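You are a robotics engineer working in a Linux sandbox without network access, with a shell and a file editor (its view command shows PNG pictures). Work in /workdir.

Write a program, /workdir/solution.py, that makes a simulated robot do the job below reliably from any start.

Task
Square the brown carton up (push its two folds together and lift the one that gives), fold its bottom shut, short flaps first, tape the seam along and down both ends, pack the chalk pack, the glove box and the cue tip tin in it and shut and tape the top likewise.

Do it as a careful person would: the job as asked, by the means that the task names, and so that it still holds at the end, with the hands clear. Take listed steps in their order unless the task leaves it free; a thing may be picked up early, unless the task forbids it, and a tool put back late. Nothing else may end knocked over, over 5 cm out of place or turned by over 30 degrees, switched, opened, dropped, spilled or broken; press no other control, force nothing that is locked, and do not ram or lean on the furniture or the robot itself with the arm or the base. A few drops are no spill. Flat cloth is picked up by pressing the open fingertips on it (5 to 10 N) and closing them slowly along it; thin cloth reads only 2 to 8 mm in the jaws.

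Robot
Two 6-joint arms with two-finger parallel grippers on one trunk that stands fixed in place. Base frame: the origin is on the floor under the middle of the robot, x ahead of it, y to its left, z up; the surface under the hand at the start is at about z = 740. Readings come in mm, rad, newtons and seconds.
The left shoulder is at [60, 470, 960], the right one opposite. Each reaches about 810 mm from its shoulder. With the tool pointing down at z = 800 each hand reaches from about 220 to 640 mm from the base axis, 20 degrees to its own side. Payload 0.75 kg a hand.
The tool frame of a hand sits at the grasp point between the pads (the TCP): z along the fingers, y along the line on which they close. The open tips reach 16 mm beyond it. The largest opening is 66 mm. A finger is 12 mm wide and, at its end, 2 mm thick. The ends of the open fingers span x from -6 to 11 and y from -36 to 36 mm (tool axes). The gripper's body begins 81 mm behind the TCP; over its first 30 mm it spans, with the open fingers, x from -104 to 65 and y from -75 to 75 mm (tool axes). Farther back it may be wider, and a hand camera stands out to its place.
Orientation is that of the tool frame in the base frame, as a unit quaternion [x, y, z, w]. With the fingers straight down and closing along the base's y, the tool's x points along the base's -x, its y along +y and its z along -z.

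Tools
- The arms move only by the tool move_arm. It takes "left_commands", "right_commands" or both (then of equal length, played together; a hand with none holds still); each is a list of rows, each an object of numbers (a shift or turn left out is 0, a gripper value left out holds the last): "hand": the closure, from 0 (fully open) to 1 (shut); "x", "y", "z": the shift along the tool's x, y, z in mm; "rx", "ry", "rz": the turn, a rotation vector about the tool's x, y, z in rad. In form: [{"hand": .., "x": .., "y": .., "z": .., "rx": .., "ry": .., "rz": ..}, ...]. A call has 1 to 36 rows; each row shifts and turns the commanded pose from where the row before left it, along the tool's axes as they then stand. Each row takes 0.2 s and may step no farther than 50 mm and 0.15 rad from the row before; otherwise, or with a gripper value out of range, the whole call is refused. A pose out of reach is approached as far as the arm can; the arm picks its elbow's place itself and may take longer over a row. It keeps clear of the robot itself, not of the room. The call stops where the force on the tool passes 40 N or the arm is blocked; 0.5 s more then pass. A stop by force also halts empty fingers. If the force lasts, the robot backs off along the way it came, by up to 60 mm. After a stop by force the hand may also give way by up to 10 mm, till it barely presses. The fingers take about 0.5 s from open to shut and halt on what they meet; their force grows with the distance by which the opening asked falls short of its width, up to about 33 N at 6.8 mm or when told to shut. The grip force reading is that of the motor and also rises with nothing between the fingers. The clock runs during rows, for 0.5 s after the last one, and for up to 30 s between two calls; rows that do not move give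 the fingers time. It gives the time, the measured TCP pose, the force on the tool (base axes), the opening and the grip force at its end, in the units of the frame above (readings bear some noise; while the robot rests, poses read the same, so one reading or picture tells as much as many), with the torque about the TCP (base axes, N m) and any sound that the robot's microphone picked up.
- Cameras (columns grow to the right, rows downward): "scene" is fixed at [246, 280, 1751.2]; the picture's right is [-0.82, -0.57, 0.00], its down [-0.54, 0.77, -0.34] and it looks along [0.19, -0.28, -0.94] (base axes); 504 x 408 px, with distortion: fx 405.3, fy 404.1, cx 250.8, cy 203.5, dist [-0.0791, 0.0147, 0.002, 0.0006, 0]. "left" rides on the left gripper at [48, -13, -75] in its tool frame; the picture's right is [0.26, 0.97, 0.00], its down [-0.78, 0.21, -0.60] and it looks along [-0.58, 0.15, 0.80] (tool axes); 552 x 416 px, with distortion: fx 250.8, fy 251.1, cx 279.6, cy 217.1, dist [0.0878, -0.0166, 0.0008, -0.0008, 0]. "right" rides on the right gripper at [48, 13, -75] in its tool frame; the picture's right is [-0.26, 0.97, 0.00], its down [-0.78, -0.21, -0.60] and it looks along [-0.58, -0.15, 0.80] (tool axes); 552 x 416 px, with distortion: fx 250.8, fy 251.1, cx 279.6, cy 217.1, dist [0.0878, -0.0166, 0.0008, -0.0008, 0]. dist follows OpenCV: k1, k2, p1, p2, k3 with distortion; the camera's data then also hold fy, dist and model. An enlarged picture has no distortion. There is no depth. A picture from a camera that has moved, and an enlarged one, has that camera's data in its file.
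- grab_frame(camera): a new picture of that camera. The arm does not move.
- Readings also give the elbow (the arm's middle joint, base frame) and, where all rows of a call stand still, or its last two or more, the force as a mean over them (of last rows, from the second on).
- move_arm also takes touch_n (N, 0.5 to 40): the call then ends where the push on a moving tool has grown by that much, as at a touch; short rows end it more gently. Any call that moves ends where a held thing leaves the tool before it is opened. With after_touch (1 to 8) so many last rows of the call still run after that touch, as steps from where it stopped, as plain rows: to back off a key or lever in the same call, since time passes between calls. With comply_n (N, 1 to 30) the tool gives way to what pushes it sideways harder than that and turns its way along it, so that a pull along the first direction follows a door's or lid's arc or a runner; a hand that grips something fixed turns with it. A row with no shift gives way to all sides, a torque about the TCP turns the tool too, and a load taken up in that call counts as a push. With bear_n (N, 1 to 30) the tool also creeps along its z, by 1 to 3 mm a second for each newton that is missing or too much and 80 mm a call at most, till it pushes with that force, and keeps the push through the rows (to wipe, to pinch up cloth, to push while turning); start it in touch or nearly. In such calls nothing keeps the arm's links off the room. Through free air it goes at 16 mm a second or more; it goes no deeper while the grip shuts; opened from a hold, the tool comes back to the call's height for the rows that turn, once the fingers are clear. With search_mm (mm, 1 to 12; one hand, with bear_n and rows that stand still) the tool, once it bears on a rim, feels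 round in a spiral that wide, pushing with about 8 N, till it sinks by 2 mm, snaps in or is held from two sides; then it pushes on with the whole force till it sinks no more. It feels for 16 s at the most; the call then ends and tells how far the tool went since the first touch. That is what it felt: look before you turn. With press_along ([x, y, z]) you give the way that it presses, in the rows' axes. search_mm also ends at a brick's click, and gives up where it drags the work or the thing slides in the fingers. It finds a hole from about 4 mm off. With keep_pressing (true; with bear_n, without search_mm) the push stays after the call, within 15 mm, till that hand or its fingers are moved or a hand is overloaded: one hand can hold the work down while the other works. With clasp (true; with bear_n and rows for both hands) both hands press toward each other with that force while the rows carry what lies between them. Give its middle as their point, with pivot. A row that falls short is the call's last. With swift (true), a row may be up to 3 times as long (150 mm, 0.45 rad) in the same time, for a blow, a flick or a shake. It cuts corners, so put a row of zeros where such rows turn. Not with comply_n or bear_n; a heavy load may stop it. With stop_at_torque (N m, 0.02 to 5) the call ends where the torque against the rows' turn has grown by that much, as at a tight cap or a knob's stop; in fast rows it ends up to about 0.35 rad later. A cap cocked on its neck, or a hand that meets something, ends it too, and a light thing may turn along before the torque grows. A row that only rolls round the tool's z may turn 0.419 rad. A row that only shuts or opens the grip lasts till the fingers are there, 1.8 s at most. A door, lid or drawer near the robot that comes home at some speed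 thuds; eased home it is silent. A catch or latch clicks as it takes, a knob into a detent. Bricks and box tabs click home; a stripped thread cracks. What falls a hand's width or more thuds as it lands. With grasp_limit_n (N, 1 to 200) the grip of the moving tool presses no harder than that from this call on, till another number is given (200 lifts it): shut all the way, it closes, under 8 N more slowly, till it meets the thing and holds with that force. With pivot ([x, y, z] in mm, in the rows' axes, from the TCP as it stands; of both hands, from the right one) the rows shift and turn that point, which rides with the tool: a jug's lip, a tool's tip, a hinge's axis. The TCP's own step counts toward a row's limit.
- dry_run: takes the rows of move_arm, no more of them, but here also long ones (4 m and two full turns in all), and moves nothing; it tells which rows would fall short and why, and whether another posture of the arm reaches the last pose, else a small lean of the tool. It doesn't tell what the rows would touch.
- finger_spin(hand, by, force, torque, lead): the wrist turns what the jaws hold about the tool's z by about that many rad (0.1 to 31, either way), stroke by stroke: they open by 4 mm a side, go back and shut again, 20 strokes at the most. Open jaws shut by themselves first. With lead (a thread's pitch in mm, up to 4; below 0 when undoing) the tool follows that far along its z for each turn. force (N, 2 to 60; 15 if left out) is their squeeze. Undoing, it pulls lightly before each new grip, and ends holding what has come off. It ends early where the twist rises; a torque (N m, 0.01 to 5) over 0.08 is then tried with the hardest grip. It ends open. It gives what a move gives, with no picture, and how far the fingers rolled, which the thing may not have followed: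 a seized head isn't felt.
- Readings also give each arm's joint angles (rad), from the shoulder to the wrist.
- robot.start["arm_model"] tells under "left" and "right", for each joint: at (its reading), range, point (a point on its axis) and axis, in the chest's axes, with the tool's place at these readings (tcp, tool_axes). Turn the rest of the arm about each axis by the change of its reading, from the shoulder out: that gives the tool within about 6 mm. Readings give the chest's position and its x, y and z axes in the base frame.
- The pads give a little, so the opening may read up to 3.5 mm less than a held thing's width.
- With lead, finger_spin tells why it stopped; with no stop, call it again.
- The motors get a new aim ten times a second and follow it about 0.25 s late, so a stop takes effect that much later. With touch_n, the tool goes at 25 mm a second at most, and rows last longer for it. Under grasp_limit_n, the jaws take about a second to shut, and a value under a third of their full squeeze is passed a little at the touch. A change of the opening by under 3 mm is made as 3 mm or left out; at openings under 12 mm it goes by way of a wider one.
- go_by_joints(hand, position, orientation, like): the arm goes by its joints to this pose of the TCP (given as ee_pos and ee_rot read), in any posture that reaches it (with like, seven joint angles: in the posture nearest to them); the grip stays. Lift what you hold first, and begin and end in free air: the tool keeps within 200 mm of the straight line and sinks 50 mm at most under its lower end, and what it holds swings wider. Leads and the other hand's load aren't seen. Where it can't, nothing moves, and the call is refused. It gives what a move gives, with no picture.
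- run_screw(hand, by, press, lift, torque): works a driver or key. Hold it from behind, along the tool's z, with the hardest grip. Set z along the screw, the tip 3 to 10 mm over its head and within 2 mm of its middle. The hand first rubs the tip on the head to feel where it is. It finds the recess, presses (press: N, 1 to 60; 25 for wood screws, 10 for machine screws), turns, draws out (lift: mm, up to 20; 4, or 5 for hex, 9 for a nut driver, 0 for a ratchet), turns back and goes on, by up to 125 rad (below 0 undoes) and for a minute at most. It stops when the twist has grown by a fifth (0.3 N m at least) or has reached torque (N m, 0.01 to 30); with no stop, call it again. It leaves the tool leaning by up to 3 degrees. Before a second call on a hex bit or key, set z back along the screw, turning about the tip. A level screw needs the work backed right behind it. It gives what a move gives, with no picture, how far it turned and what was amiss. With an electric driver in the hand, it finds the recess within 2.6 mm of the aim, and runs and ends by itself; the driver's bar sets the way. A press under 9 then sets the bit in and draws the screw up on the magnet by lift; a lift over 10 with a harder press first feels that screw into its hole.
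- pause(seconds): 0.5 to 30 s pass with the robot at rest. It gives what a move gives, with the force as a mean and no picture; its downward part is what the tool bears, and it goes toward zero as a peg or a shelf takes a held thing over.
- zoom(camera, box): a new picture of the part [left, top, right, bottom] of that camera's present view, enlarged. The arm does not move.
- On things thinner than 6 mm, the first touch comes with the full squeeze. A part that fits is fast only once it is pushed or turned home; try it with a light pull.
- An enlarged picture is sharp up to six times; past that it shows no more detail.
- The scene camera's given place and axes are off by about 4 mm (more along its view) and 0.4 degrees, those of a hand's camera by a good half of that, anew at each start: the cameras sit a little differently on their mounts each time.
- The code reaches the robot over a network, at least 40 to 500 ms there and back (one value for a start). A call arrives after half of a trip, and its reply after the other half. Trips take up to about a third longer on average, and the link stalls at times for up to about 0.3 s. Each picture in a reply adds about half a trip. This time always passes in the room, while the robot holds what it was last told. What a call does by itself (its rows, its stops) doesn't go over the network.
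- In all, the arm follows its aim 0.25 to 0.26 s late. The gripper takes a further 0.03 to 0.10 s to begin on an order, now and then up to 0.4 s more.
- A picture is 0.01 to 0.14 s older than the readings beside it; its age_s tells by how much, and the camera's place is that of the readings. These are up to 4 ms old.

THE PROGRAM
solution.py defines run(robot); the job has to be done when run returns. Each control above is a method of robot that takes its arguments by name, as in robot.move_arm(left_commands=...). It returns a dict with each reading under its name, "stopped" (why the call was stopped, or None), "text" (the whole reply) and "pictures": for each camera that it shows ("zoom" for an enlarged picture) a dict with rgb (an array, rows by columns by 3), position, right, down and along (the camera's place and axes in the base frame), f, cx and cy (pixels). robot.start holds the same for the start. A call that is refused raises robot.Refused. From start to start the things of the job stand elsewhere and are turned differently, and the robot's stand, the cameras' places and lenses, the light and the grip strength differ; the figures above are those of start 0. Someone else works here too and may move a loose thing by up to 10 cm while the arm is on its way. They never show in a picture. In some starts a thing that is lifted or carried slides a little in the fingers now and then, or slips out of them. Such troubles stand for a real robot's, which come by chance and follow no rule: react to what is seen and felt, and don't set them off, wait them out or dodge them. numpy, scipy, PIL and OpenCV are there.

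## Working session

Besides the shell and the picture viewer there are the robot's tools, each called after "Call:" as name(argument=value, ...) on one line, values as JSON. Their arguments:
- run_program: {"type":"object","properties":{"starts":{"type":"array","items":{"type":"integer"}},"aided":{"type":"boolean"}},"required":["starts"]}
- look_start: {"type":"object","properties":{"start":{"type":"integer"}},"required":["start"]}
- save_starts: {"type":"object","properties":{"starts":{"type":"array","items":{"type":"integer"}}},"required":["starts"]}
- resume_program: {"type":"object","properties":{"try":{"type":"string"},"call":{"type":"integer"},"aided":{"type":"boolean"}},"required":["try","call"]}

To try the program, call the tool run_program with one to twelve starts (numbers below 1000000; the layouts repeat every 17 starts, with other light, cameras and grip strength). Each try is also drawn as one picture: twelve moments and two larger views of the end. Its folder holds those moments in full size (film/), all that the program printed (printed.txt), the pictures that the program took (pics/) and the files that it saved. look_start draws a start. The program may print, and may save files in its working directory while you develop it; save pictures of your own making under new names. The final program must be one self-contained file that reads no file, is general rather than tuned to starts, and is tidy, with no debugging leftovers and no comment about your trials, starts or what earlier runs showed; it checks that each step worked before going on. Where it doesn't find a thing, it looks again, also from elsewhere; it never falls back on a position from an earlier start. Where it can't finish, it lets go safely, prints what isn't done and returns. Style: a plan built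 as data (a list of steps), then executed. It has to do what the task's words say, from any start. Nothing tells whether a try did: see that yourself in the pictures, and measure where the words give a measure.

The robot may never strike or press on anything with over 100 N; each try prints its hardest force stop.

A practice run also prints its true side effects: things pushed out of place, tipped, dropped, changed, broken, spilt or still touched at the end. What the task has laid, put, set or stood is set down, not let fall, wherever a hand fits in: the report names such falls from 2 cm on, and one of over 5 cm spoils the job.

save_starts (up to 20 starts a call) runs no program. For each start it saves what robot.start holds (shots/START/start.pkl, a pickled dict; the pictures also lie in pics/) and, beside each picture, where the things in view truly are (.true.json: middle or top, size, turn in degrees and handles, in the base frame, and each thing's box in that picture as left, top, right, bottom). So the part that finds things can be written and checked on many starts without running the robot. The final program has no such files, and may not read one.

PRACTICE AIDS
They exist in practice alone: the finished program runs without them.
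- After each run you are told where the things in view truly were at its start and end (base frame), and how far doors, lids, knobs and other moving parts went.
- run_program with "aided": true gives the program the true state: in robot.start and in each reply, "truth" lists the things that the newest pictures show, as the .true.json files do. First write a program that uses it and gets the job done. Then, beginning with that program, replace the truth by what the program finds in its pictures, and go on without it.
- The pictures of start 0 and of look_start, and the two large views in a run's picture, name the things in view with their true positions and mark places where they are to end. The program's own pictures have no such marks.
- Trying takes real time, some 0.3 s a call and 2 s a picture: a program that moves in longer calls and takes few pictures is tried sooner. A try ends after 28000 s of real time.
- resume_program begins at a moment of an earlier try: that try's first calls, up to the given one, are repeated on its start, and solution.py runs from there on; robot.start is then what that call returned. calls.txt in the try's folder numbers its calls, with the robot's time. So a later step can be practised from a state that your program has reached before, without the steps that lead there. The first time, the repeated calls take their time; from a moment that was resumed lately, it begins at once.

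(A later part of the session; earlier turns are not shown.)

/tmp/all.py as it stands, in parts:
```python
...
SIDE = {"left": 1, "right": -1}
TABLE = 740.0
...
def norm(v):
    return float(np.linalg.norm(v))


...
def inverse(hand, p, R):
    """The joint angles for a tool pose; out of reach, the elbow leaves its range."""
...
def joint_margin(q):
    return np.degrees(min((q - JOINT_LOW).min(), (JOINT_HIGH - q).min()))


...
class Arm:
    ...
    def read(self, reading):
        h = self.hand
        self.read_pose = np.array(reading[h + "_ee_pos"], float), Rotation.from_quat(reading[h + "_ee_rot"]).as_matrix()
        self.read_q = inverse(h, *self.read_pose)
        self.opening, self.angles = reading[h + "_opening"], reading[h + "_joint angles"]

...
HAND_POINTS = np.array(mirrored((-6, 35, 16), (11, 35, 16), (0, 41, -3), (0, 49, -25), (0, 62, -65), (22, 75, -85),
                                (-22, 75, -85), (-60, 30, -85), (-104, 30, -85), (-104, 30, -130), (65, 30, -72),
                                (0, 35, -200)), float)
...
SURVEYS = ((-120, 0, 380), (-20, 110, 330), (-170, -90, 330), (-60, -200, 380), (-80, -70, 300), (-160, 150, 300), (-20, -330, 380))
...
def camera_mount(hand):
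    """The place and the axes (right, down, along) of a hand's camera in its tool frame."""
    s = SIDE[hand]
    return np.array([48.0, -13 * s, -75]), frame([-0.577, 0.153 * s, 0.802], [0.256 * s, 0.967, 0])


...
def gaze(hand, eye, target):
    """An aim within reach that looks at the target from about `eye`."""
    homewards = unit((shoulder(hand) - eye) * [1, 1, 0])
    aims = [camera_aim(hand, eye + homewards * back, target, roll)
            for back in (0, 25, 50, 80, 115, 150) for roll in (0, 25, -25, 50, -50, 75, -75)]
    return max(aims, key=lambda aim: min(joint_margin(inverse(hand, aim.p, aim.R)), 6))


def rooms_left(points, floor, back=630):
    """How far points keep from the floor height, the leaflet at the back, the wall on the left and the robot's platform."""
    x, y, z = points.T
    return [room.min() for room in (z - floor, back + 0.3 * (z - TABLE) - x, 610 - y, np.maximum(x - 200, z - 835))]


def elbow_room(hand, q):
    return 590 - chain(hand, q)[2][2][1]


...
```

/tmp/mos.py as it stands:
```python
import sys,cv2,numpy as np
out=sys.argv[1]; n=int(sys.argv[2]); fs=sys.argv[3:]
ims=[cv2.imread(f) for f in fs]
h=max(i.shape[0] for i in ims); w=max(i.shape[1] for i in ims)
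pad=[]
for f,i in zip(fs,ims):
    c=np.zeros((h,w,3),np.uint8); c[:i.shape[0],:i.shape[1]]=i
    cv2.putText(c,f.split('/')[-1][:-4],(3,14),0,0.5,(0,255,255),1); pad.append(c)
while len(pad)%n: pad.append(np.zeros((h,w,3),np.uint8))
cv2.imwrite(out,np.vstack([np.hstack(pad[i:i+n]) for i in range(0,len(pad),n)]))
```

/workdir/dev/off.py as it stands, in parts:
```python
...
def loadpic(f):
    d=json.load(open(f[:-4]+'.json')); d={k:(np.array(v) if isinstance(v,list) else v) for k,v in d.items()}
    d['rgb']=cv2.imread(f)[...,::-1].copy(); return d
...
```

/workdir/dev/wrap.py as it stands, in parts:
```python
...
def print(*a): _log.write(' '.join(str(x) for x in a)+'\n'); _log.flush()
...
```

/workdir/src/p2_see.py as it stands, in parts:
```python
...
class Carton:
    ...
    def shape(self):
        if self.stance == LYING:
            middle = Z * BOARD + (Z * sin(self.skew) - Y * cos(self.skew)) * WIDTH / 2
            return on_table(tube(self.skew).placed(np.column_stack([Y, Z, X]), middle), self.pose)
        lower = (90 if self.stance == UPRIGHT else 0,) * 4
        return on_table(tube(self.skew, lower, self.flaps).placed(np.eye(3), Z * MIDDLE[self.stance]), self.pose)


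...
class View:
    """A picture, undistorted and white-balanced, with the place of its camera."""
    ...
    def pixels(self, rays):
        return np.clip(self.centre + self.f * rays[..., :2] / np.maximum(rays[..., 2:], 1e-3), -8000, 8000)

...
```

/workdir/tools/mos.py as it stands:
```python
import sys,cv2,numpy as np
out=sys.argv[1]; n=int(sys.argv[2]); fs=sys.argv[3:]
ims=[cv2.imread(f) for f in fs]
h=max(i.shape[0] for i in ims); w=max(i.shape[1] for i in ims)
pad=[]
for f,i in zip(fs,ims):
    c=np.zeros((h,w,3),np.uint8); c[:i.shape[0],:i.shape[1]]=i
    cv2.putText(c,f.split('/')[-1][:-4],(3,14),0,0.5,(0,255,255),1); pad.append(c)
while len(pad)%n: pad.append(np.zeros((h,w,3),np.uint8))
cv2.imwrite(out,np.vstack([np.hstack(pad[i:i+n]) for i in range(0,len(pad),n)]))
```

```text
truly, at the start (base frame, mm): brown carton middle [424.0, -56.0, 742.0], turned -114.0 degrees; chalk pack middle [512.0, 155.0, 753.0], turned -159.0 degrees; brown carton inside top [383.0, -38.0, 818.0], turned -114.0 degrees; glove box middle [352.0, 291.0, 756.0], turned -149.0 degrees; cue tip tin middle [283.0, 110.0, 752.0], turned -2.0 degrees; brown carton back wall middle [364.0, -193.0, 751.0], turned to 178.0 degrees (shut 90.0, open 0.0); brown carton back top flap middle [446.0, -229.0, 751.0], turned to 0.0 degrees (shut 90.0, open 0.0); brown carton back bottom flap middle [283.0, -158.0, 751.0], turned to 0.0 degrees (shut 90.0, open 0.0); brown carton left wall middle [438.0, -24.0, 748.0], turned to 2.0 degrees (shut 90.0, open 0.0); brown carton front top flap middle [506.0, -91.0, 742.0], turned to 0.0 degrees (shut 90.0, open 0.0); brown carton front bottom flap middle [343.0, -20.0, 742.0], turned to 0.0 degrees (shut 90.0, open 0.0); brown carton left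 top flap middle [516.0, -58.0, 748.0], turned to 0.0 degrees (shut 90.0, open 0.0); brown carton left bottom flap middle [361.0, 10.0, 748.0], turned to 0.0 degrees (shut 90.0, open 0.0); leaflet middle [731.0, -142.0, 873.0], turned -88.0 degrees; red tape gun middle [483.0, -450.0, 769.0], turned 1.0 degrees
truly, at the end (base frame, mm): brown carton middle [367.0, -40.0, 792.0], turned 5.0 degrees; brown carton back top flap middle [384.0, -155.0, 843.0], turned to 90.3 degrees (shut 90.0, open 0.0); brown carton left top flap middle [304.0, -121.0, 839.0], turned to 90.1 degrees (shut 90.0, open 0.0); brown carton front top flap middle [371.0, -78.0, 843.0], turned to 90.3 degrees (shut 90.0, open 0.0); brown carton back wall middle [387.0, -193.0, 792.0], turned to 92.5 degrees (shut 90.0, open 0.0); brown carton right top flap middle [451.0, -111.0, 839.0], turned to 90.1 degrees (shut 90.0, open 0.0); brown carton left wall middle [266.0, -126.0, 792.0], turned to 87.5 degrees (shut 90.0, open 0.0); brown carton right wall middle [489.0, -107.0, 792.0], turned to 87.5 degrees (shut 90.0, open 0.0)
truly, parts that move: brown carton back wall turns from 90 (shut) to 0 (open) degrees: 178 at the start, 45 to 178 on the way, 92.5 at the end; brown carton back top flap turns from 90 (shut) to 0 (open) degrees: 0 at the start, -42.2 to 90.3 on the way, 90.3 at the end; brown carton back bottom flap turns from 90 (shut) to 0 (open) degrees: 0 at the start, 0 to 90.3 on the way, 90 at the end; brown carton left wall turns from 90 (shut) to 0 (open) degrees: 2 at the start, 2 to 135 on the way, 87.5 at the end; brown carton front top flap turns from 90 (shut) to 0 (open) degrees: 0 at the start, -47.1 to 90.3 on the way, 90.3 at the end; brown carton front bottom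 flap turns from 90 (shut) to 0 (open) degrees: 0 at the start, -1.7 to 90.3 on the way, 90 at the end; brown carton left top flap turns from 90 (shut) to 0 (open) degrees: 0 at the start, 0 to 151.1 on the way, 90.1 at the end; brown carton left bottom flap turns from 90 (shut) to 0 (open) degrees: 0 at the start, 0 to 150.4 on the way, 89.7 at the end
Setback while trying to tape the top: a move was stopped: stopped in row 5 (right hand): the held thing left the tool; the commanded pose is now the measured one
Setback while trying to lay the tape gun down: a move was stopped: stopped in row 27 (right hand): the held thing left the tool; the commanded pose is now the measured one
The carton is packed and taped.

start 124: the program ran to its end; ended at 836 s after 474 calls; force stops 0; side effects: none; picture: runs/116_start124/film.png
truly, at the start (base frame, mm): brown carton middle [424.0, -86.0, 742.0], turned -88.0 degrees; chalk pack middle [672.0, 221.0, 753.0], turned -28.0 degrees; brown carton inside top [380.0, -88.0, 818.0], turned -88.0 degrees; glove box middle [469.0, 90.0, 756.0], turned 34.0 degrees; cue tip tin middle [347.0, 236.0, 752.0], turned -24.0 degrees; brown carton left bottom flap middle [338.0, -55.0, 748.0], turned to 0.0 degrees (shut 90.0, open 0.0); brown carton front bottom flap middle [335.0, -90.0, 742.0], turned to 0.0 degrees (shut 90.0, open 0.0); brown carton back bottom flap middle [342.0, -240.0, 751.0], turned to 0.0 degrees (shut 90.0, open 0.0); brown carton left wall middle [423.0, -51.0, 748.0], turned to 2.0 degrees (shut 90.0, open 0.0); brown carton right bottom flap middle [347.0, -275.0, 744.0], turned to -0.0 degrees (shut 90.0, open 0.0); brown carton back wall middle [431.0, -236.0, 751.0],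 turned to 178.0 degrees (shut 90.0, open 0.0); brown carton right wall middle [432.0, -271.0, 744.0], turned to 2.0 degrees (shut 90.0, open 0.0); brown carton left top flap middle [508.0, -48.0, 748.0], turned to 0.0 degrees (shut 90.0, open 0.0); brown carton front top flap middle [513.0, -83.0, 742.0], turned to 0.0 degrees (shut 90.0, open 0.0); brown carton back top flap middle [519.0, -232.0, 751.0], turned to 0.0 degrees (shut 90.0, open 0.0); brown carton right top flap middle [517.0, -268.0, 744.0], turned to -0.0 degrees (shut 90.0, open 0.0)
truly, at the end (base frame, mm): brown carton middle [368.0, -30.0, 792.0], turned 5.0 degrees; brown carton back top flap middle [385.0, -145.0, 843.0], turned to 90.3 degrees (shut 90.0, open 0.0); brown carton left top flap middle [304.0, -112.0, 839.0], turned to 90.0 degrees (shut 90.0, open 0.0); brown carton front top flap middle [371.0, -68.0, 843.0], turned to 90.3 degrees (shut 90.0, open 0.0); brown carton back wall middle [388.0, -183.0, 792.0], turned to 92.5 degrees (shut 90.0, open 0.0); brown carton right top flap middle [452.0, -102.0, 839.0], turned to 90.1 degrees (shut 90.0, open 0.0); brown carton left wall middle [267.0, -117.0, 792.0], turned to 87.5 degrees (shut 90.0, open 0.0); brown carton back bottom flap middle [385.0, -145.0, 742.0], turned to 90.0 degrees (shut 90.0, open 0.0); brown carton right wall middle [489.0, -97.0, 792.0], turned to 87.5 degrees (shut 90.0, open 0.0)
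truly, parts that move: brown carton left bottom flap turns from 90 (shut) to 0 (open) degrees: 0 at the start, 0 to 149.6 on the way, 89.7 at the end; brown carton front bottom flap turns from 90 (shut) to 0 (open) degrees: 0 at the start, -2.1 to 90.3 on the way, 90 at the end; brown carton back bottom flap turns from 90 (shut) to 0 (open) degrees: 0 at the start, 0 to 90.3 on the way, 90 at the end; brown carton left wall turns from 90 (shut) to 0 (open) degrees: 2 at the start, 2 to 135 on the way, 87.5 at the end; brown carton right bottom flap turns from 90 (shut) to 0 (open) degrees: -0 at the start, -0 to 149.6 on the way, 89.7 at the end; brown carton back wall turns from 90 (shut) to 0 (open) degrees: 178 at the start, 45 to 178 on the way, 92.5 at the end; brown carton right wall turns from 90 (shut) to 0 (open) degrees: 2 at the start, 2 to 135 on the way, 87.5 at the end; brown carton left top flap turns from 90 (shut) to 0 (open) degrees: 0 at the start, 0 to 150.4 on the way, 90 at the end
The carton is packed and taped.

start 125: the program ran to its end; ended at 976 s after 502 calls; force stops 0; side effects: none; picture: runs/116_start125/film.png
truly, at the start (base frame, mm): brown carton middle [455.0, -55.0, 742.0], turned -90.0 degrees; chalk pack middle [668.0, 146.0, 753.0], turned 9.0 degrees; brown carton inside top [410.0, -55.0, 818.0], turned -90.0 degrees; glove box middle [440.0, 253.0, 756.0], turned 138.0 degrees; cue tip tin middle [547.0, 111.0, 752.0], turned -84.0 degrees; brown carton front bottom flap middle [366.0, -55.0, 742.0], turned to 0.0 degrees (shut 90.0, open 0.0); brown carton left bottom flap middle [370.0, -20.0, 748.0], turned to 0.0 degrees (shut 90.0, open 0.0); brown carton back bottom flap middle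 [366.0, -205.0, 751.0], turned to 0.0 degrees (shut 90.0, open 0.0); brown carton left wall middle [455.0, -20.0, 748.0], turned to 2.0 degrees (shut 90.0, open 0.0); brown carton back wall middle [455.0, -205.0, 751.0], turned to 178.0 degrees (shut 90.0, open 0.0); brown carton right bottom flap middle [370.0, -240.0, 744.0], turned to -0.0 degrees (shut 90.0, open 0.0); brown carton right wall middle [455.0, -240.0, 744.0], turned to 2.0 degrees (shut 90.0, open 0.0); brown carton left top flap middle [540.0, -20.0, 748.0], turned to 0.0 degrees (shut 90.0, open 0.0); brown carton front top flap middle [544.0, -55.0, 742.0], turned to 0.0 degrees (shut 90.0, open 0.0); brown carton back top flap middle [544.0, -205.0, 751.0], turned to 0.0 degrees (shut 90.0, open 0.0); brown carton right top flap middle [540.0, -240.0, 744.0], turned to -0.0 degrees (shut 90.0, open 0.0)
truly, at the end (base frame, mm): brown carton middle [371.0, -33.0, 792.0], turned 6.0 degrees; brown carton back top flap middle [387.0, -147.0, 843.0], turned to 90.3 degrees (shut 90.0, open 0.0); brown carton left top flap middle [308.0, -115.0, 839.0], turned to 90.0 degrees (shut 90.0, open 0.0); brown carton front top flap middle [375.0, -71.0, 843.0], turned to 90.3 degrees (shut 90.0, open 0.0); brown carton back wall middle [391.0, -185.0, 792.0], turned to 91.7 degrees (shut 90.0, open 0.0); brown carton right top flap middle [454.0, -102.0, 839.0], turned to 90.1 degrees (shut 90.0, open 0.0); brown carton left wall middle [270.0, -120.0, 792.0], turned to 88.3 degrees (shut 90.0, open 0.0); brown carton back bottom flap middle [387.0, -147.0, 742.0], turned to 90.0 degrees (shut 90.0, open 0.0); brown carton right wall middle [492.0, -98.0, 792.0], turned to 88.3 degrees (shut 90.0,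 open 0.0)
truly, parts that move: brown carton front bottom flap turns from 90 (shut) to 0 (open) degrees: 0 at the start, -1.8 to 90.3 on the way, 90 at the end; brown carton left bottom flap turns from 90 (shut) to 0 (open) degrees: 0 at the start, 0 to 149.7 on the way, 89.7 at the end; brown carton back bottom flap turns from 90 (shut) to 0 (open) degrees: 0 at the start, 0 to 90.3 on the way, 90 at the end; brown carton left wall turns from 90 (shut) to 0 (open) degrees: 2 at the start, 2 to 135 on the way, 88.3 at the end; brown carton back wall turns from 90 (shut) to 0 (open) degrees: 178 at the start, 45 to 178 on the way, 91.7 at the end; brown carton right bottom flap turns from 90 (shut) to 0 (open) degrees: -0 at the start, -0 to 149.8 on the way, 89.7 at the end; brown carton right wall turns from 90 (shut) to 0 (open) degrees: 2 at the start, 2 to 135 on the way, 88.3 at the end; brown carton left top flap turns from 90 (shut) to 0 (open) degrees: 0 at the start, 0 to 150.3 on the way, 90 at the end
The carton is packed and taped.

start 126: the program ran to its end; ended at 776 s after 391 calls; force stops 0; side effects: none; picture: runs/116_start126/film.png
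truly, at the start (base frame, mm): brown carton middle [344.0, -6.0, 742.0], turned -88.0 degrees; chalk pack middle [432.0, 296.0, 753.0], turned -161.0 degrees; brown carton inside top [300.0, -8.0, 818.0], turned -88.0 degrees; glove box middle [658.0, 180.0, 756.0], turned 106.0 degrees; cue tip tin middle [549.0, -10.0, 752.0], turned -177.0 degrees; brown carton back wall middle [350.0, -156.0, 751.0], turned to 178.0 degrees (shut 90.0, open 0.0); brown carton back bottom flap middle [261.0, -159.0, 751.0], turned to 0.0 degrees (shut 90.0, open 0.0); brown carton back top flap middle [439.0, -152.0, 751.0], turned to 0.0 degrees (shut 90.0, open 0.0); brown carton left wall middle [343.0, 29.0, 748.0], turned to 2.0 degrees (shut 90.0, open 0.0); brown carton front bottom flap middle [256.0, -9.0, 742.0], turned to 0.0 degrees (shut 90.0, open 0.0); brown carton front top flap middle [433.0, -3.0, 742.0], turned to 0.0 degrees (shut 90.0, open 0.0); brown carton left bottom flap middle [258.0, 26.0, 748.0], turned to 0.0 degrees (shut 90.0, open 0.0); brown carton left top flap middle [428.0, 32.0, 748.0], turned to 0.0 degrees (shut 90.0, open 0.0); red tape gun middle [437.0, -422.0, 769.0], turned 0.0 degrees
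truly, at the end (base frame, mm): brown carton middle [411.0, -93.0, 792.0], turned -180.0 degrees; chalk pack middle [432.0, 296.0, 753.0], turned -161.0 degrees; brown carton inside top [411.0, -16.0, 748.0], turned -180.0 degrees; glove box middle [516.0, 405.0, 756.0], turned 149.0 degrees; cue tip tin middle [336.0, 373.0, 752.0], turned 167.0 degrees; brown carton back top flap middle [404.0, 77.0, 878.0], turned to -24.0 degrees (shut 90.0, open 0.0); brown carton front top flap middle [411.0, -109.0, 878.0], turned to -24.9 degrees (shut 90.0, open 0.0); brown carton right top flap middle [296.0, -16.0, 877.0], turned to 0.0 degrees (shut 90.0, open 0.0); brown carton back wall middle [404.0, 61.0, 792.0], turned to 92.5 degrees (shut 90.0, open 0.0); brown carton left top flap middle [520.0, -15.0, 877.0], turned to -0.0 degrees (shut 90.0, open 0.0); brown carton right wall middle [296.0, -16.0, 792.0], turned to 87.5 degrees (shut 90.0, open 0.0)
truly, parts that move: brown carton back wall turns from 90 (shut) to 0 (open) degrees: 178 at the start, 45 to 178 on the way, 92.5 at the end; brown carton back bottom flap turns from 90 (shut) to 0 (open) degrees: 0 at the start, 0 to 90.3 on the way, 90.2 at the end; brown carton back top flap turns from 90 (shut) to 0 (open) degrees: 0 at the start, -45.6 to 3.6 on the way, -24 at the end; brown carton left wall turns from 90 (shut) to 0 (open) degrees: 2 at the start, 2 to 135 on the way, 87.5 at the end; brown carton front bottom flap turns from 90 (shut) to 0 (open) degrees: 0 at the start, -1.1 to 90.3 on the way, 90.2 at the end; brown carton front top flap turns from 90 (shut) to 0 (open) degrees: 0 at the start, -47.4 to 4.9 on the way, -24.9 at the end; brown carton left bottom flap turns from 90 (shut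) to 0 (open) degrees: 0 at the start, 0 to 149.9 on the way, 89.9 at the end; brown carton left top flap turns from 90 (shut) to 0 (open) degrees: 0 at the start, 0 to 0 on the way, -0 at the end
Setback while trying to pack the chalk pack: the left arm cannot reach [ 451. -115. 1031.]
Setback while trying to pack the chalk pack: the left arm cannot reach [ 451. -115. 1031.]
Setback while trying to pack the chalk pack: the left arm cannot reach [ 451. -115. 1031.]
Setback while trying to pack the chalk pack: the left arm cannot reach [ 451. -115. 1031.]
Not done: pack the chalk pack; pack the glove box; pack the cue tip tin; fold the top's short flaps; fold the top's long flaps; tape the top; lay the tape gun down; check the top's tape

start 127: the program ran to its end; ended at 851 s after 485 calls; force stops 0; side effects: none; picture: runs/116_start127/film.png
truly, at the start (base frame, mm): brown carton middle [455.0, -55.0, 742.0], turned -90.0 degrees; chalk pack middle [616.0, 193.0, 753.0], turned -109.0 degrees; brown carton inside top [410.0, -55.0, 818.0], turned -90.0 degrees; glove box middle [497.0, 154.0, 756.0], turned -129.0 degrees; cue tip tin middle [409.0, 254.0, 752.0], turned 49.0 degrees; brown carton front bottom flap middle [366.0, -55.0, 742.0], turned to 0.0 degrees (shut 90.0, open 0.0); brown carton left bottom flap middle [370.0, -20.0, 748.0], turned to 0.0 degrees (shut 90.0, open 0.0); brown carton back bottom flap middle [366.0, -205.0, 751.0], turned to 0.0 degrees (shut 90.0, open 0.0); brown carton left wall middle [455.0, -20.0, 748.0], turned to 2.0 degrees (shut 90.0, open 0.0); brown carton right bottom flap middle [370.0, -240.0, 744.0], turned to -0.0 degrees (shut 90.0, open 0.0); brown carton back wall middle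 [455.0, -205.0, 751.0], turned to 178.0 degrees (shut 90.0, open 0.0); brown carton right wall middle [455.0, -240.0, 744.0], turned to 2.0 degrees (shut 90.0, open 0.0); brown carton left top flap middle [540.0, -20.0, 748.0], turned to 0.0 degrees (shut 90.0, open 0.0); brown carton front top flap middle [544.0, -55.0, 742.0], turned to 0.0 degrees (shut 90.0, open 0.0); brown carton back top flap middle [544.0, -205.0, 751.0], turned to 0.0 degrees (shut 90.0, open 0.0); brown carton right top flap middle [540.0, -240.0, 744.0], turned to -0.0 degrees (shut 90.0, open 0.0)
truly, at the end (base frame, mm): brown carton middle [361.0, -42.0, 792.0], turned 5.0 degrees; brown carton back top flap middle [378.0, -156.0, 843.0], turned to 90.2 degrees (shut 90.0, open 0.0); brown carton left top flap middle [298.0, -124.0, 839.0], turned to 90.0 degrees (shut 90.0, open 0.0); brown carton front top flap middle [365.0, -80.0, 843.0], turned to 90.3 degrees (shut 90.0, open 0.0); brown carton back wall middle [381.0, -194.0, 792.0], turned to 92.2 degrees (shut 90.0, open 0.0); brown carton right top flap middle [445.0, -113.0, 839.0], turned to 90.2 degrees (shut 90.0, open 0.0); brown carton left wall middle [260.0, -129.0, 792.0], turned to 87.8 degrees (shut 90.0, open 0.0); brown carton back bottom flap middle [378.0, -156.0, 742.0], turned to 90.0 degrees (shut 90.0, open 0.0); brown carton right wall middle [483.0, -108.0, 792.0], turned to 87.8 degrees (shut 90.0, open 0.0)
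truly, parts that move: brown carton front bottom flap turns from 90 (shut) to 0 (open) degrees: 0 at the start, -1.8 to 90.3 on the way, 90 at the end; brown carton left bottom flap turns from 90 (shut) to 0 (open) degrees: 0 at the start, 0 to 149.9 on the way, 89.7 at the end; brown carton back bottom flap turns from 90 (shut) to 0 (open) degrees: 0 at the start, 0 to 90.3 on the way, 90 at the end; brown carton left wall turns from 90 (shut) to 0 (open) degrees: 2 at the start, 2 to 135 on the way, 87.8 at the end; brown carton right bottom flap turns from 90 (shut) to 0 (open) degrees: -0 at the start, -0 to 150.1 on the way, 89.7 at the end; brown carton back wall turns from 90 (shut) to 0 (open) degrees: 178 at the start, 45 to 178 on the way, 92.2 at the end; brown carton right wall turns from 90 (shut) to 0 (open) degrees: 2 at the start, 2 to 135 on the way, 87.8 at the end; brown carton left top flap turns from 90 (shut) to 0 (open) degrees: 0 at the start, 0 to 150.7 on the way, 90 at the end
The carton is packed and taped.
```

View /workdir/runs/116_start126/film.png

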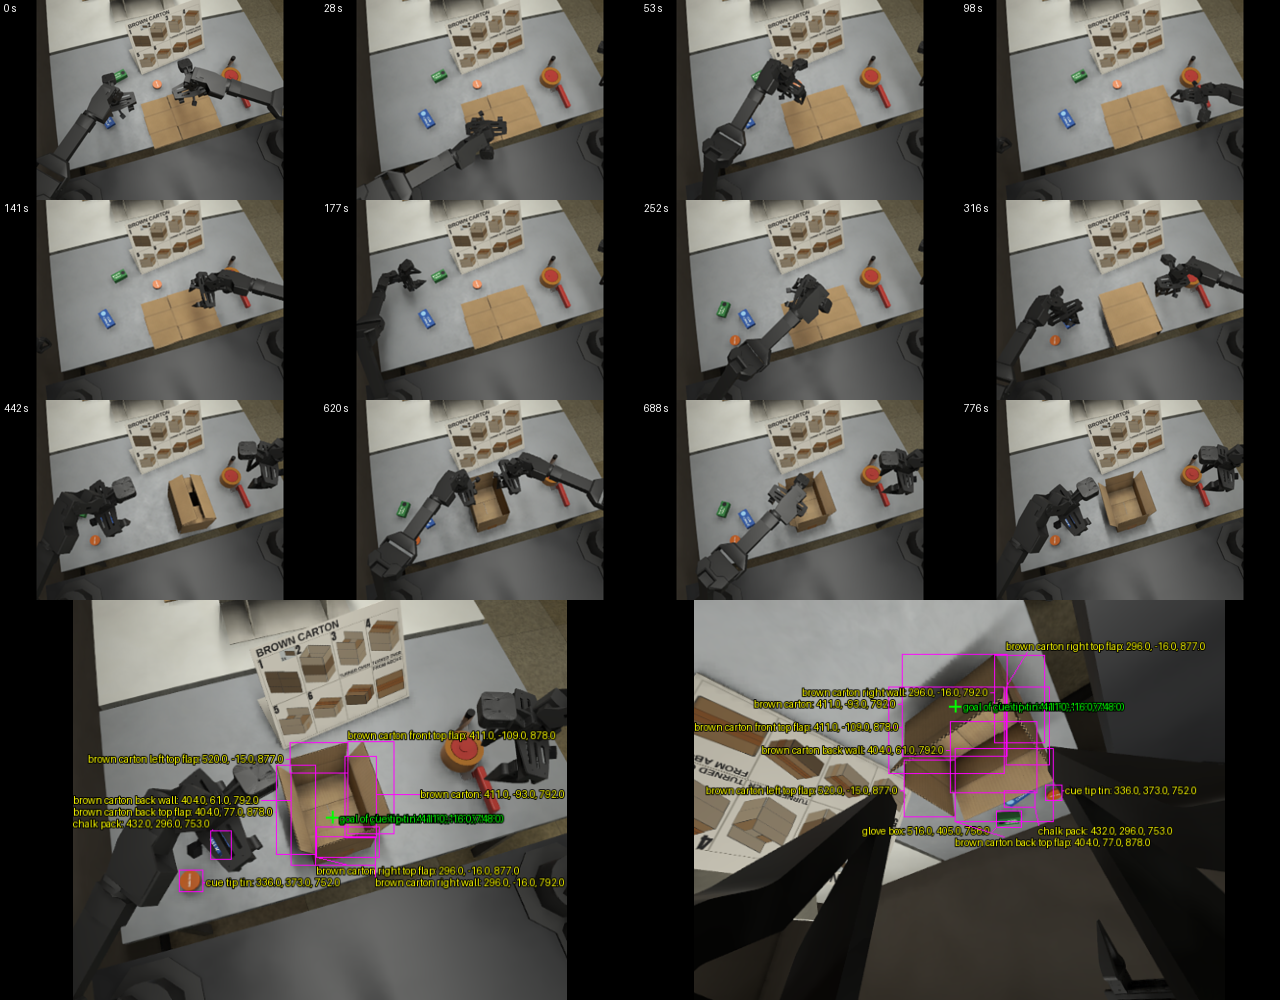

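```bash
cd /workdir; sed -n '305,395p' runs/116_start126/calls.txt | awk '{printf "%s %s %s | ", $1,$2,$4} END {print ""}'; ls runs/116_start126/pics | tail -60 | grep png | tr '\n' ' '
```

```text
305 652.9 grab_frame | 306 655.5 move_arm | 307 655.9 zoom | 308 656.5 grab_frame | 309 660.3 move_arm | 310 660.7 zoom | 311 661.3 grab_frame | 312 665.0 move_arm | 313 665.5 zoom | 314 666.0 grab_frame | 315 668.7 move_arm | 316 669.2 zoom | 317 669.9 grab_frame | 318 673.5 move_arm | 319 675.4 move_arm | 320 675.9 zoom | 321 676.5 grab_frame | 322 677.1 grab_frame | 323 679.9 move_arm | 324 680.4 zoom | 325 681.0 grab_frame | 326 683.1 move_arm | 327 683.6 zoom | 328 684.2 grab_frame | 329 686.8 move_arm | 330 687.2 zoom | 331 687.8 grab_frame | 332 691.5 move_arm | 333 692.0 zoom | 334 692.7 grab_frame | 335 696.4 move_arm | 336 696.9 zoom | 337 697.5 grab_frame | 338 700.4 move_arm | 339 700.7 zoom | 340 701.4 grab_frame | 341 705.0 move_arm | 342 707.0 move_arm | 343 707.5 zoom | 344 708.1 grab_frame | 345 708.9 grab_frame | 346 711.6 move_arm | 347 712.1 zoom | 348 712.7 grab_frame | 349 714.8 move_arm | 350 715.2 zoom | 351 715.8 grab_frame | 352 718.4 move_arm | 353 718.8 zoom | 354 719.4 grab_frame | 355 723.2 move_arm | 356 723.6 zoom | 357 724.2 grab_frame | 358 728.1 move_arm | 359 728.5 zoom | 360 729.1 grab_frame | 361 731.8 move_arm | 362 732.2 zoom | 363 732.9 grab_frame | 364 736.5 move_arm | 365 738.5 move_arm | 366 738.9 zoom | 367 739.6 grab_frame | 368 740.2 grab_frame | 369 743.0 move_arm | 370 743.4 zoom | 371 744.1 grab_frame | 372 746.1 move_arm | 373 746.6 zoom | 374 747.1 grab_frame | 375 749.8 move_arm | 376 750.2 zoom | 377 750.9 grab_frame | 378 754.7 move_arm | 379 755.2 zoom | 380 755.8 grab_frame | 381 759.6 move_arm | 382 760.1 zoom | 383 760.7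 grab_frame | 384 763.3 move_arm | 385 763.7 zoom | 386 764.3 grab_frame | 387 767.9 move_arm | 388 770.5 move_arm | 389 771.0 zoom | 390 771.6 grab_frame | 391 775.5 move_arm | 
392_right.png 394_zoom.png 395_left.png 397_zoom.png 398_left.png 400_zoom.png 401_left.png 403_zoom.png 404_left.png 407_zoom.png 408_left.png 410_zoom.png 411_left.png 414_zoom.png 415_left.png 416_right.png 418_zoom.png 419_left.png 421_zoom.png 422_left.png 424_zoom.png 425_left.png 427_zoom.png 428_left.png 430_zoom.png 431_left.png 434_zoom.png 435_left.png 438_zoom.png 439_right.png 
```

```bash
cd /workdir/runs/116_start126/pics; python3 /workdir/tools/mos.py /tmp/m.png 4 418_zoom.png 419_left.png 422_left.png 425_left.png 428_left.png 431_left.png 435_left.png 424_zoom.png
```

```text
(no output)
```

View /tmp/m.png

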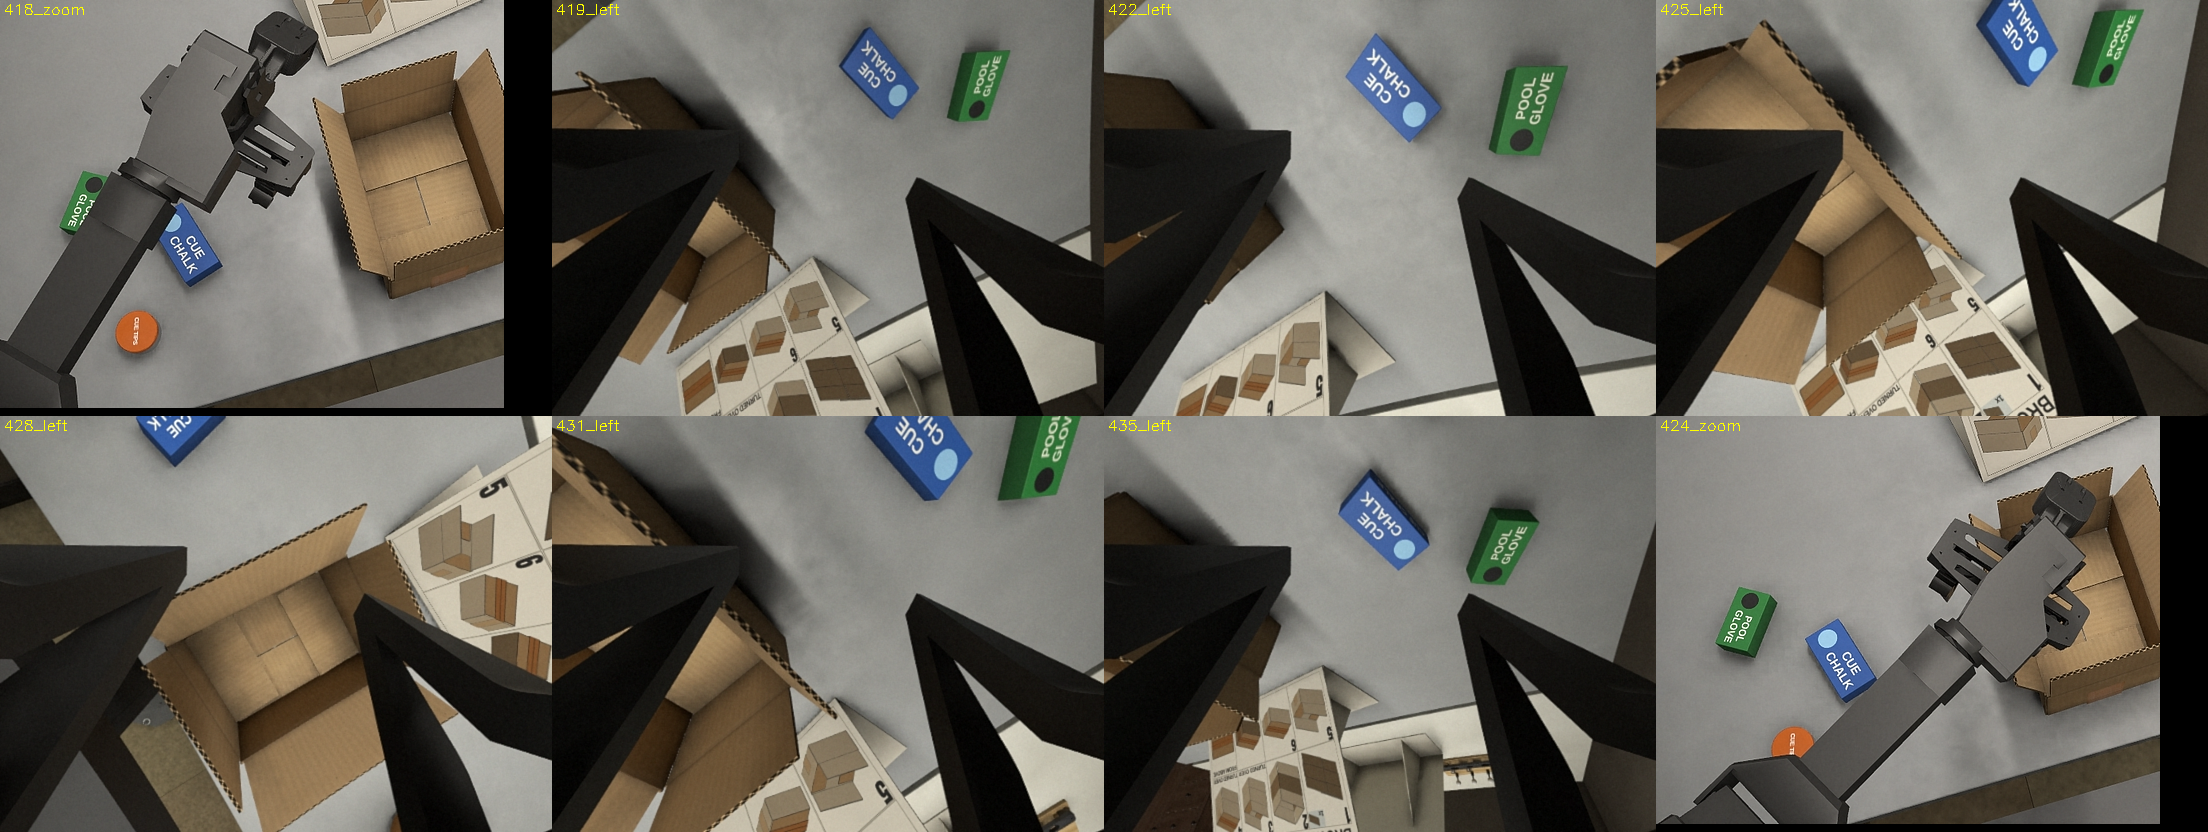

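```bash
cd /workdir; cat > dev/t91.py <<'E'
exec(open('/workdir/dev/off.py').read())
pic={'left':loadpic('/workdir/runs/116_start126/pics/422_left.png'),'right':loadpic('/workdir/runs/114_start108/pics/281_right.png')}
VV={h:View(h,p,np.full(3,135.),None) for h,p in pic.items()}
MASK={}
for h,v in VV.items():
    m=np.zeros(v.rgb.shape[:2],np.uint8)
    L=[(0,125),(195,125),(195,165),(0,410)]; R=[(360,172),(552,250),(552,416),(420,416),(350,200)]
    if h=='right': L,R=[[(552-x,y+8) for x,y in P] for P in (L,R)]
    for P in (L,R): cv2.fillPoly(m,[np.array(P)],1)
    MASK[h]=m
def seen(hand,aim,pts,r):
    place,axes=camera_mount(hand); v=VV[hand]; C=aim.p+aim.R@place; R=aim.R@axes; ok=np.ones(len(pts),bool)
    for d in ((r,0),(-r,0),(0,r),(0,-r),(0,0)):
        ray=(pts+[*d,0]-C)@R; px=v.pixels(ray).astype(int)
        ins=(px>4).all(1)&(px<v.size-5).all(1)&(ray[:,2]>0)&(np.linalg.norm(ray,axis=1)<560); px=np.clip(px,0,v.size-1)
        ok&=ins&(MASK[hand][px[:,1],px[:,0]]==0)
    return ok
def grid(hand):
    xs=np.arange(250,751,25); ys=np.arange(-50,576,25) if hand=='left' else np.arange(-750,-124,25)
    return xs,ys,np.array([[x,y,TABLE+25] for x in xs for y in ys],float)
def safe(hand,aim):
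    q=inverse(hand,aim.p,aim.R); P=aim.p+HAND_POINTS@aim.R.T
    return joint_margin(q),min(*rooms_left(P,TABLE+50),elbow_room(hand,q)),P[:,2].min()
def showcov(hand,aims):
    xs,ys,pts=grid(hand); cov=sum(seen(hand,a,pts,35 if hand=='left' else 60).astype(int) for a in aims).reshape(len(xs),-1)
    print(hand,[np.round(safe(hand,a)).tolist() for a in aims]); print('    y',ys[::-1][0],'...',ys[0])
    for x,row in list(zip(xs,cov))[::-1]: print(x,' '.join(str(v) if v else '.' for v in row[::-1]))
if __name__=='__main__':
  for hand in SIDE:
    middle=np.array([470.0,200 if hand=='left' else -460,TABLE])
    showcov(hand,[gaze(hand,middle+[dx,dy*SIDE[hand],h],middle+[0,dy*SIDE[hand]/2,0]) for dx,dy,h in SURVEYS])
E
python3 dev/t91.py
```

```text
left [[26.0, 186.0, 1021.0], [26.0, 134.0, 964.0], [27.0, 139.0, 972.0], [7.0, 178.0, 1013.0], [19.0, 146.0, 936.0], [55.0, 128.0, 956.0], [-11.0, 195.0, 1009.0]]
    y 575 ... -50
750 . . . . . . . 1 . . . . 1 2 1 1 1 2 4 4 4 4 4 4 3 2
725 . . . . . . 1 1 1 . . . 1 2 2 3 3 5 6 6 6 5 5 4 4 3
700 . 1 1 . . 1 1 1 1 . . . 1 2 2 3 4 6 7 6 6 6 6 5 5 5
675 . 1 1 . . 1 2 2 1 1 . . 1 2 2 3 5 6 7 7 7 6 6 6 6 5
650 . 1 1 1 . 2 2 2 3 2 2 . 1 2 2 3 5 6 7 7 7 7 6 6 6 6
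625 . . 1 1 2 3 2 3 3 2 2 1 1 2 2 3 5 7 7 7 7 7 7 6 6 4
600 . . 1 2 3 4 4 3 3 3 2 2 1 2 3 4 6 7 7 7 7 7 7 7 4 4
575 . . 2 2 3 5 5 4 3 3 3 3 3 3 3 5 6 7 7 7 7 7 7 6 4 4
550 . . 2 2 3 5 5 5 4 3 3 5 5 5 4 6 7 7 7 7 7 7 6 6 5 4
525 . . 1 2 4 4 5 5 5 5 4 5 5 5 5 7 7 7 7 7 7 6 6 4 4 4
500 . . . 2 3 3 4 4 5 5 5 5 5 5 6 7 7 7 7 6 5 5 5 5 4 4
475 . . . 1 1 3 3 4 4 4 5 5 5 5 6 7 7 5 5 5 5 5 3 3 3 2
450 . . . . 1 1 1 3 3 4 4 5 5 6 6 7 6 5 5 5 3 3 2 2 2 2
425 . . . . . . 1 1 2 3 3 4 4 6 6 6 5 5 5 3 3 2 2 2 2 2
400 . . . . . . . . 1 1 3 3 3 5 5 5 5 5 3 3 2 2 2 2 2 2
375 . . . . . . . . . . 1 1 4 4 5 6 4 4 3 2 2 1 1 2 2 2
350 . . . . . . . . . . . . 2 2 5 4 4 4 4 3 2 1 1 1 2 2
325 . . . . . . . . . . . . 1 1 3 3 4 4 5 3 2 2 1 1 1 2
300 . . . . . . . . . . . 1 1 1 1 1 1 4 4 3 3 5 2 1 1 1
275 . . . . . . . . . . . 1 1 1 1 1 1 1 1 2 2 2 4 1 1 1
250 . . . . . . . . . . . 1 1 . . 1 1 1 1 . 1 2 2 1 1 1
right [[38.0, 192.0, 1027.0], [23.0, 114.0, 960.0], [52.0, 144.0, 979.0], [12.0, 172.0, 1014.0], [46.0, 151.0, 941.0], [53.0, 153.0, 949.0], [14.0, 183.0, 1025.0]]
    y -125 ... -750
750 1 2 2 2 2 2 2 2 3 4 3 3 3 2 2 2 2 1 1 1 1 1 1 . . .
725 1 2 2 2 2 2 2 2 3 4 4 3 2 2 2 3 2 2 2 2 2 2 1 . . .
700 1 1 2 2 2 2 2 3 4 6 6 6 6 5 4 4 3 3 3 2 2 1 . . . .
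675 1 1 1 3 3 3 4 4 5 5 7 7 6 5 5 4 3 3 2 2 2 1 . . . .
650 1 1 1 2 2 3 4 4 5 5 5 7 6 6 5 4 3 3 2 2 1 . . . . .
625 1 1 1 1 1 2 3 4 5 5 5 5 6 6 5 3 3 2 2 2 1 . . . . .
600 . 1 1 1 1 1 2 3 5 5 5 5 5 6 5 3 3 2 2 1 . . . . . .
575 . . . 1 1 1 1 3 4 5 5 5 4 7 5 3 3 2 2 2 . . . . . 1
550 1 . . . 1 1 2 2 3 4 5 5 5 5 5 4 4 3 2 1 . . 1 2 1 .
525 1 1 . . . 2 2 2 2 3 4 5 5 5 4 6 6 4 3 1 1 2 2 2 1 1
500 . 1 1 . 1 1 2 2 2 2 3 4 5 5 5 6 5 4 4 4 4 3 3 3 2 1
475 . . 1 1 1 1 1 2 2 2 3 4 6 5 4 6 5 6 6 5 5 4 3 3 2 1
450 . . 1 1 1 1 1 1 2 2 3 3 6 6 6 6 6 6 6 6 6 4 4 3 4 2
425 . . . 1 3 3 3 2 3 5 5 5 5 6 6 6 6 6 6 6 6 5 4 4 4 2
400 . . . . 1 2 2 2 3 4 5 4 4 4 5 5 5 5 4 4 4 4 4 4 2 1
375 . . . 1 1 2 3 3 4 3 3 2 1 1 1 . . . . . . . . . . .
350 . . . 1 . 1 1 1 1 1 1 1 1 1 . . . . . . . . . . . .
325 . . . . . . 1 1 1 1 1 1 1 1 . . . . . . . . . . . .
300 . . . . . . . 1 1 1 1 1 1 1 1 . . . . . . . . . . .
275 . . . . . . . . 1 1 1 1 1 1 1 . . . . . . . . . . .
250 . . . . . . . . 1 1 1 1 1 1 1 . . . . . . . . . . .
```

```bash
cd /workdir; cat > dev/t92.py <<'E'
import sys; __name__='x'
exec(open('/workdir/dev/t91.py').read())
for hand in SIDE:
    s=SIDE[hand]; middle=np.array([470.0,200 if hand=='left' else -460,TABLE]); xs,ys,pts=grid(hand); r=35 if hand=='left' else 60
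    old=[((470+dx,middle[1]+dy*s,TABLE+h),(470,middle[1]+dy*s/2)) for dx,dy,h in SURVEYS]
    cands=[]
    for ex in (220,280,340,400,460):
        for ey in (range(20,481,80) if s>0 else range(-660,-199,80)):
            for ez in (1070,1120):
                for dx in (-60,0,60,120,200):
                    for dy in (-120,-60,0,60,120):
                        cands.append(((ex,ey,ez),(ex+dx,ey+dy)))
    def mk(c): return gaze(hand,np.array(c[0],float),np.array([*c[1],TABLE],float))
    good=[]
    for c in cands[::2]:
        if c[1][0]<240: continue
        a=mk(c); m,room,low=safe(hand,a); P=a.p+HAND_POINTS@a.R.T
        if m>=10 and room>40 and low>950 and (P[np.abs(P[:,1])<260][:,2].min(initial=2000)>1000): good.append((c,a,seen(hand,a,pts,r)))
    w=np.ones(len(pts)); w[(pts[:,0]>700)|(pts[:,0]<275)|(pts[:,1]>530)|(pts[:,1]<-700)]=0.3
    sel=[old[0],old[1]]; aims=[mk(c) for c in sel]; cov=sum(seen(hand,a,pts,r).astype(int) for a in aims)
    for _ in range(6):
        c,a,v=max(good,key=lambda g:(g[2]*w*0.15**cov).sum()); sel.append(c); aims.append(a); cov=cov+v
    print(len(good),sel); showcov(hand,aims)
E
time python3 dev/t92.py
```

```text
387 [((350, np.float64(200.0), 1120.0), (470, np.float64(200.0))), ((450, np.float64(310.0), 1070.0), (470, np.float64(255.0))), ((280, 260, 1120), (280, 260)), ((400, 340, 1120), (400, 460)), ((460, 260, 1120), (400, 320)), ((400, 420, 1120), (340, 480)), ((460, 100, 1120), (460, 100)), ((400, 420, 1120), (460, 480))]
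left [[26.0, 186.0, 1021.0], [26.0, 134.0, 964.0], [22.0, 178.0, 1013.0], [12.0, 176.0, 1013.0], [11.0, 208.0, 1006.0], [11.0, 110.0, 1014.0], [26.0, 196.0, 1016.0], [26.0, 110.0, 1018.0]]
    y 575 ... -50
750 2 1 2 2 2 2 2 2 2 2 2 2 2 3 3 2 2 2 1 1 2 2 2 2 1 1
725 3 3 3 3 3 3 3 2 2 2 2 2 2 3 3 3 3 3 3 4 3 2 2 2 2 1
700 3 3 3 3 3 3 3 3 3 3 3 3 3 4 3 3 3 3 3 3 3 3 3 2 2 2
675 3 3 3 3 3 3 4 4 4 4 4 4 4 5 4 5 4 3 3 3 3 3 3 3 3 2
650 3 3 3 3 3 4 4 4 5 4 4 4 4 4 4 4 3 2 4 3 3 3 3 3 3 3
625 3 3 3 3 4 5 4 4 5 4 4 4 3 4 4 3 2 4 4 4 4 3 3 3 3 2
600 3 3 3 4 5 6 5 5 5 5 4 3 3 4 4 2 2 4 4 4 4 4 4 3 2 2
575 1 3 4 4 5 6 5 6 5 5 4 3 3 5 2 2 4 4 4 4 4 4 4 3 2 2
550 1 3 4 4 6 6 6 6 6 5 4 5 5 2 2 2 4 4 4 4 4 4 3 3 3 2
525 1 2 4 4 6 6 6 6 6 5 4 5 2 2 2 3 4 4 4 4 4 4 4 2 2 2
500 2 2 3 5 6 6 7 7 5 5 5 3 2 2 2 4 4 4 4 4 3 3 3 3 3 3
475 1 2 3 4 4 6 7 7 5 5 4 3 3 2 3 4 4 3 3 4 4 4 3 3 3 3
450 2 3 4 4 4 4 5 6 5 5 3 3 3 3 4 5 5 4 4 4 3 3 3 3 3 3
425 2 3 4 4 4 4 5 5 6 3 3 3 3 3 5 5 4 4 4 3 3 3 3 3 3 3
400 2 4 4 4 4 5 5 5 4 2 4 4 4 6 6 4 4 4 3 3 3 3 3 3 3 3
375 3 3 4 4 4 5 5 5 4 4 3 2 5 6 6 5 3 3 3 3 3 3 3 3 3 3
350 3 3 3 4 4 5 5 5 3 3 2 2 3 3 5 4 4 4 3 3 3 3 3 3 3 3
325 2 2 2 2 3 4 4 4 4 3 3 3 4 4 3 4 4 4 4 4 3 3 3 3 3 3
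300 2 2 2 2 3 4 4 4 4 2 2 3 4 4 3 3 2 4 4 4 5 5 3 3 3 3
275 2 2 2 2 3 2 3 3 2 2 2 3 4 3 3 3 2 2 2 4 4 5 5 3 3 3
250 1 1 1 1 2 2 2 2 2 2 2 3 3 2 3 3 2 1 1 1 2 4 3 2 2 2
576 [((350, np.float64(-460.0), 1120.0), (470, np.float64(-460.0))), ((450, np.float64(-570.0), 1070.0), (470, np.float64(-515.0))), ((340, -260, 1120), (340, -380)), ((340, -660, 1120), (340, -540)), ((280, -260, 1120), (340, -200)), ((460, -420, 1120), (460, -300)), ((460, -500, 1070), (400, -620)), ((340, -340, 1120), (280, -280))]
right [[38.0, 192.0, 1027.0], [23.0, 114.0, 960.0], [10.0, 177.0, 1012.0], [12.0, 171.0, 1006.0], [33.0, 187.0, 1022.0], [15.0, 136.0, 1012.0], [14.0, 102.0, 963.0], [19.0, 173.0, 1008.0]]
    y -125 ... -750
750 . . 1 1 1 1 1 1 1 1 1 1 1 1 1 1 1 1 1 1 1 2 2 1 1 1
725 . 1 1 1 1 1 1 1 1 1 1 1 1 1 1 1 2 2 2 2 2 2 1 1 1 1
700 1 1 1 2 2 2 2 2 2 3 2 2 2 2 2 2 3 3 4 3 3 2 2 2 2 1
675 1 1 2 2 2 2 3 3 2 2 3 3 2 2 2 3 3 4 3 3 3 2 2 2 2 2
650 2 3 2 2 2 2 3 3 2 2 2 3 2 3 3 3 3 4 3 3 2 2 2 2 2 2
625 3 3 3 2 2 2 2 3 2 2 2 4 3 3 3 3 3 3 3 3 2 2 2 2 2 2
600 3 3 3 2 2 2 2 2 2 2 2 4 3 3 3 3 4 2 3 2 2 2 2 2 2 2
575 4 3 3 2 2 2 2 2 2 2 3 3 2 3 3 4 4 2 3 2 2 2 2 2 2 1
550 4 3 3 3 2 2 2 2 2 2 3 3 3 2 4 4 4 2 2 2 2 2 2 2 2 1
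525 3 3 3 3 2 2 2 2 2 3 3 3 2 3 3 4 4 3 2 2 2 2 2 2 1 2
500 3 3 3 3 2 2 2 2 2 3 3 2 3 3 3 4 4 3 3 3 3 2 3 2 2 2
475 2 3 3 4 3 2 2 3 3 3 3 3 4 4 3 4 4 3 3 3 3 3 2 2 2 1
450 2 2 2 3 2 2 2 3 3 3 3 3 5 6 4 3 3 3 3 5 4 3 3 3 2 1
425 2 2 2 2 4 3 4 3 3 4 4 4 6 4 3 3 3 5 5 5 4 3 3 3 2 1
400 2 2 2 2 2 2 4 3 3 3 5 5 3 3 4 4 4 5 5 5 4 3 3 3 1 1
375 2 2 2 4 4 4 5 5 4 4 4 3 3 3 3 4 3 3 3 3 2 1 1 1 1 1
350 2 2 2 3 3 3 3 3 3 3 2 2 2 3 3 3 2 3 3 3 3 2 2 1 1 1
325 2 2 3 3 3 3 2 3 3 2 2 2 2 3 3 2 2 2 3 3 3 2 2 1 1 1
300 2 2 3 3 3 2 2 3 2 3 3 3 3 3 2 2 2 2 2 2 3 2 2 2 2 2
275 1 1 2 2 2 2 3 3 3 3 3 3 3 2 2 2 2 2 2 2 1 2 2 2 2 2
250 1 . . 2 2 2 2 2 2 2 2 2 2 2 1 1 1 1 1 1 1 1 1 2 2 2
real	0m5.650s
user	0m5.799s
sys	0m0.040s
```

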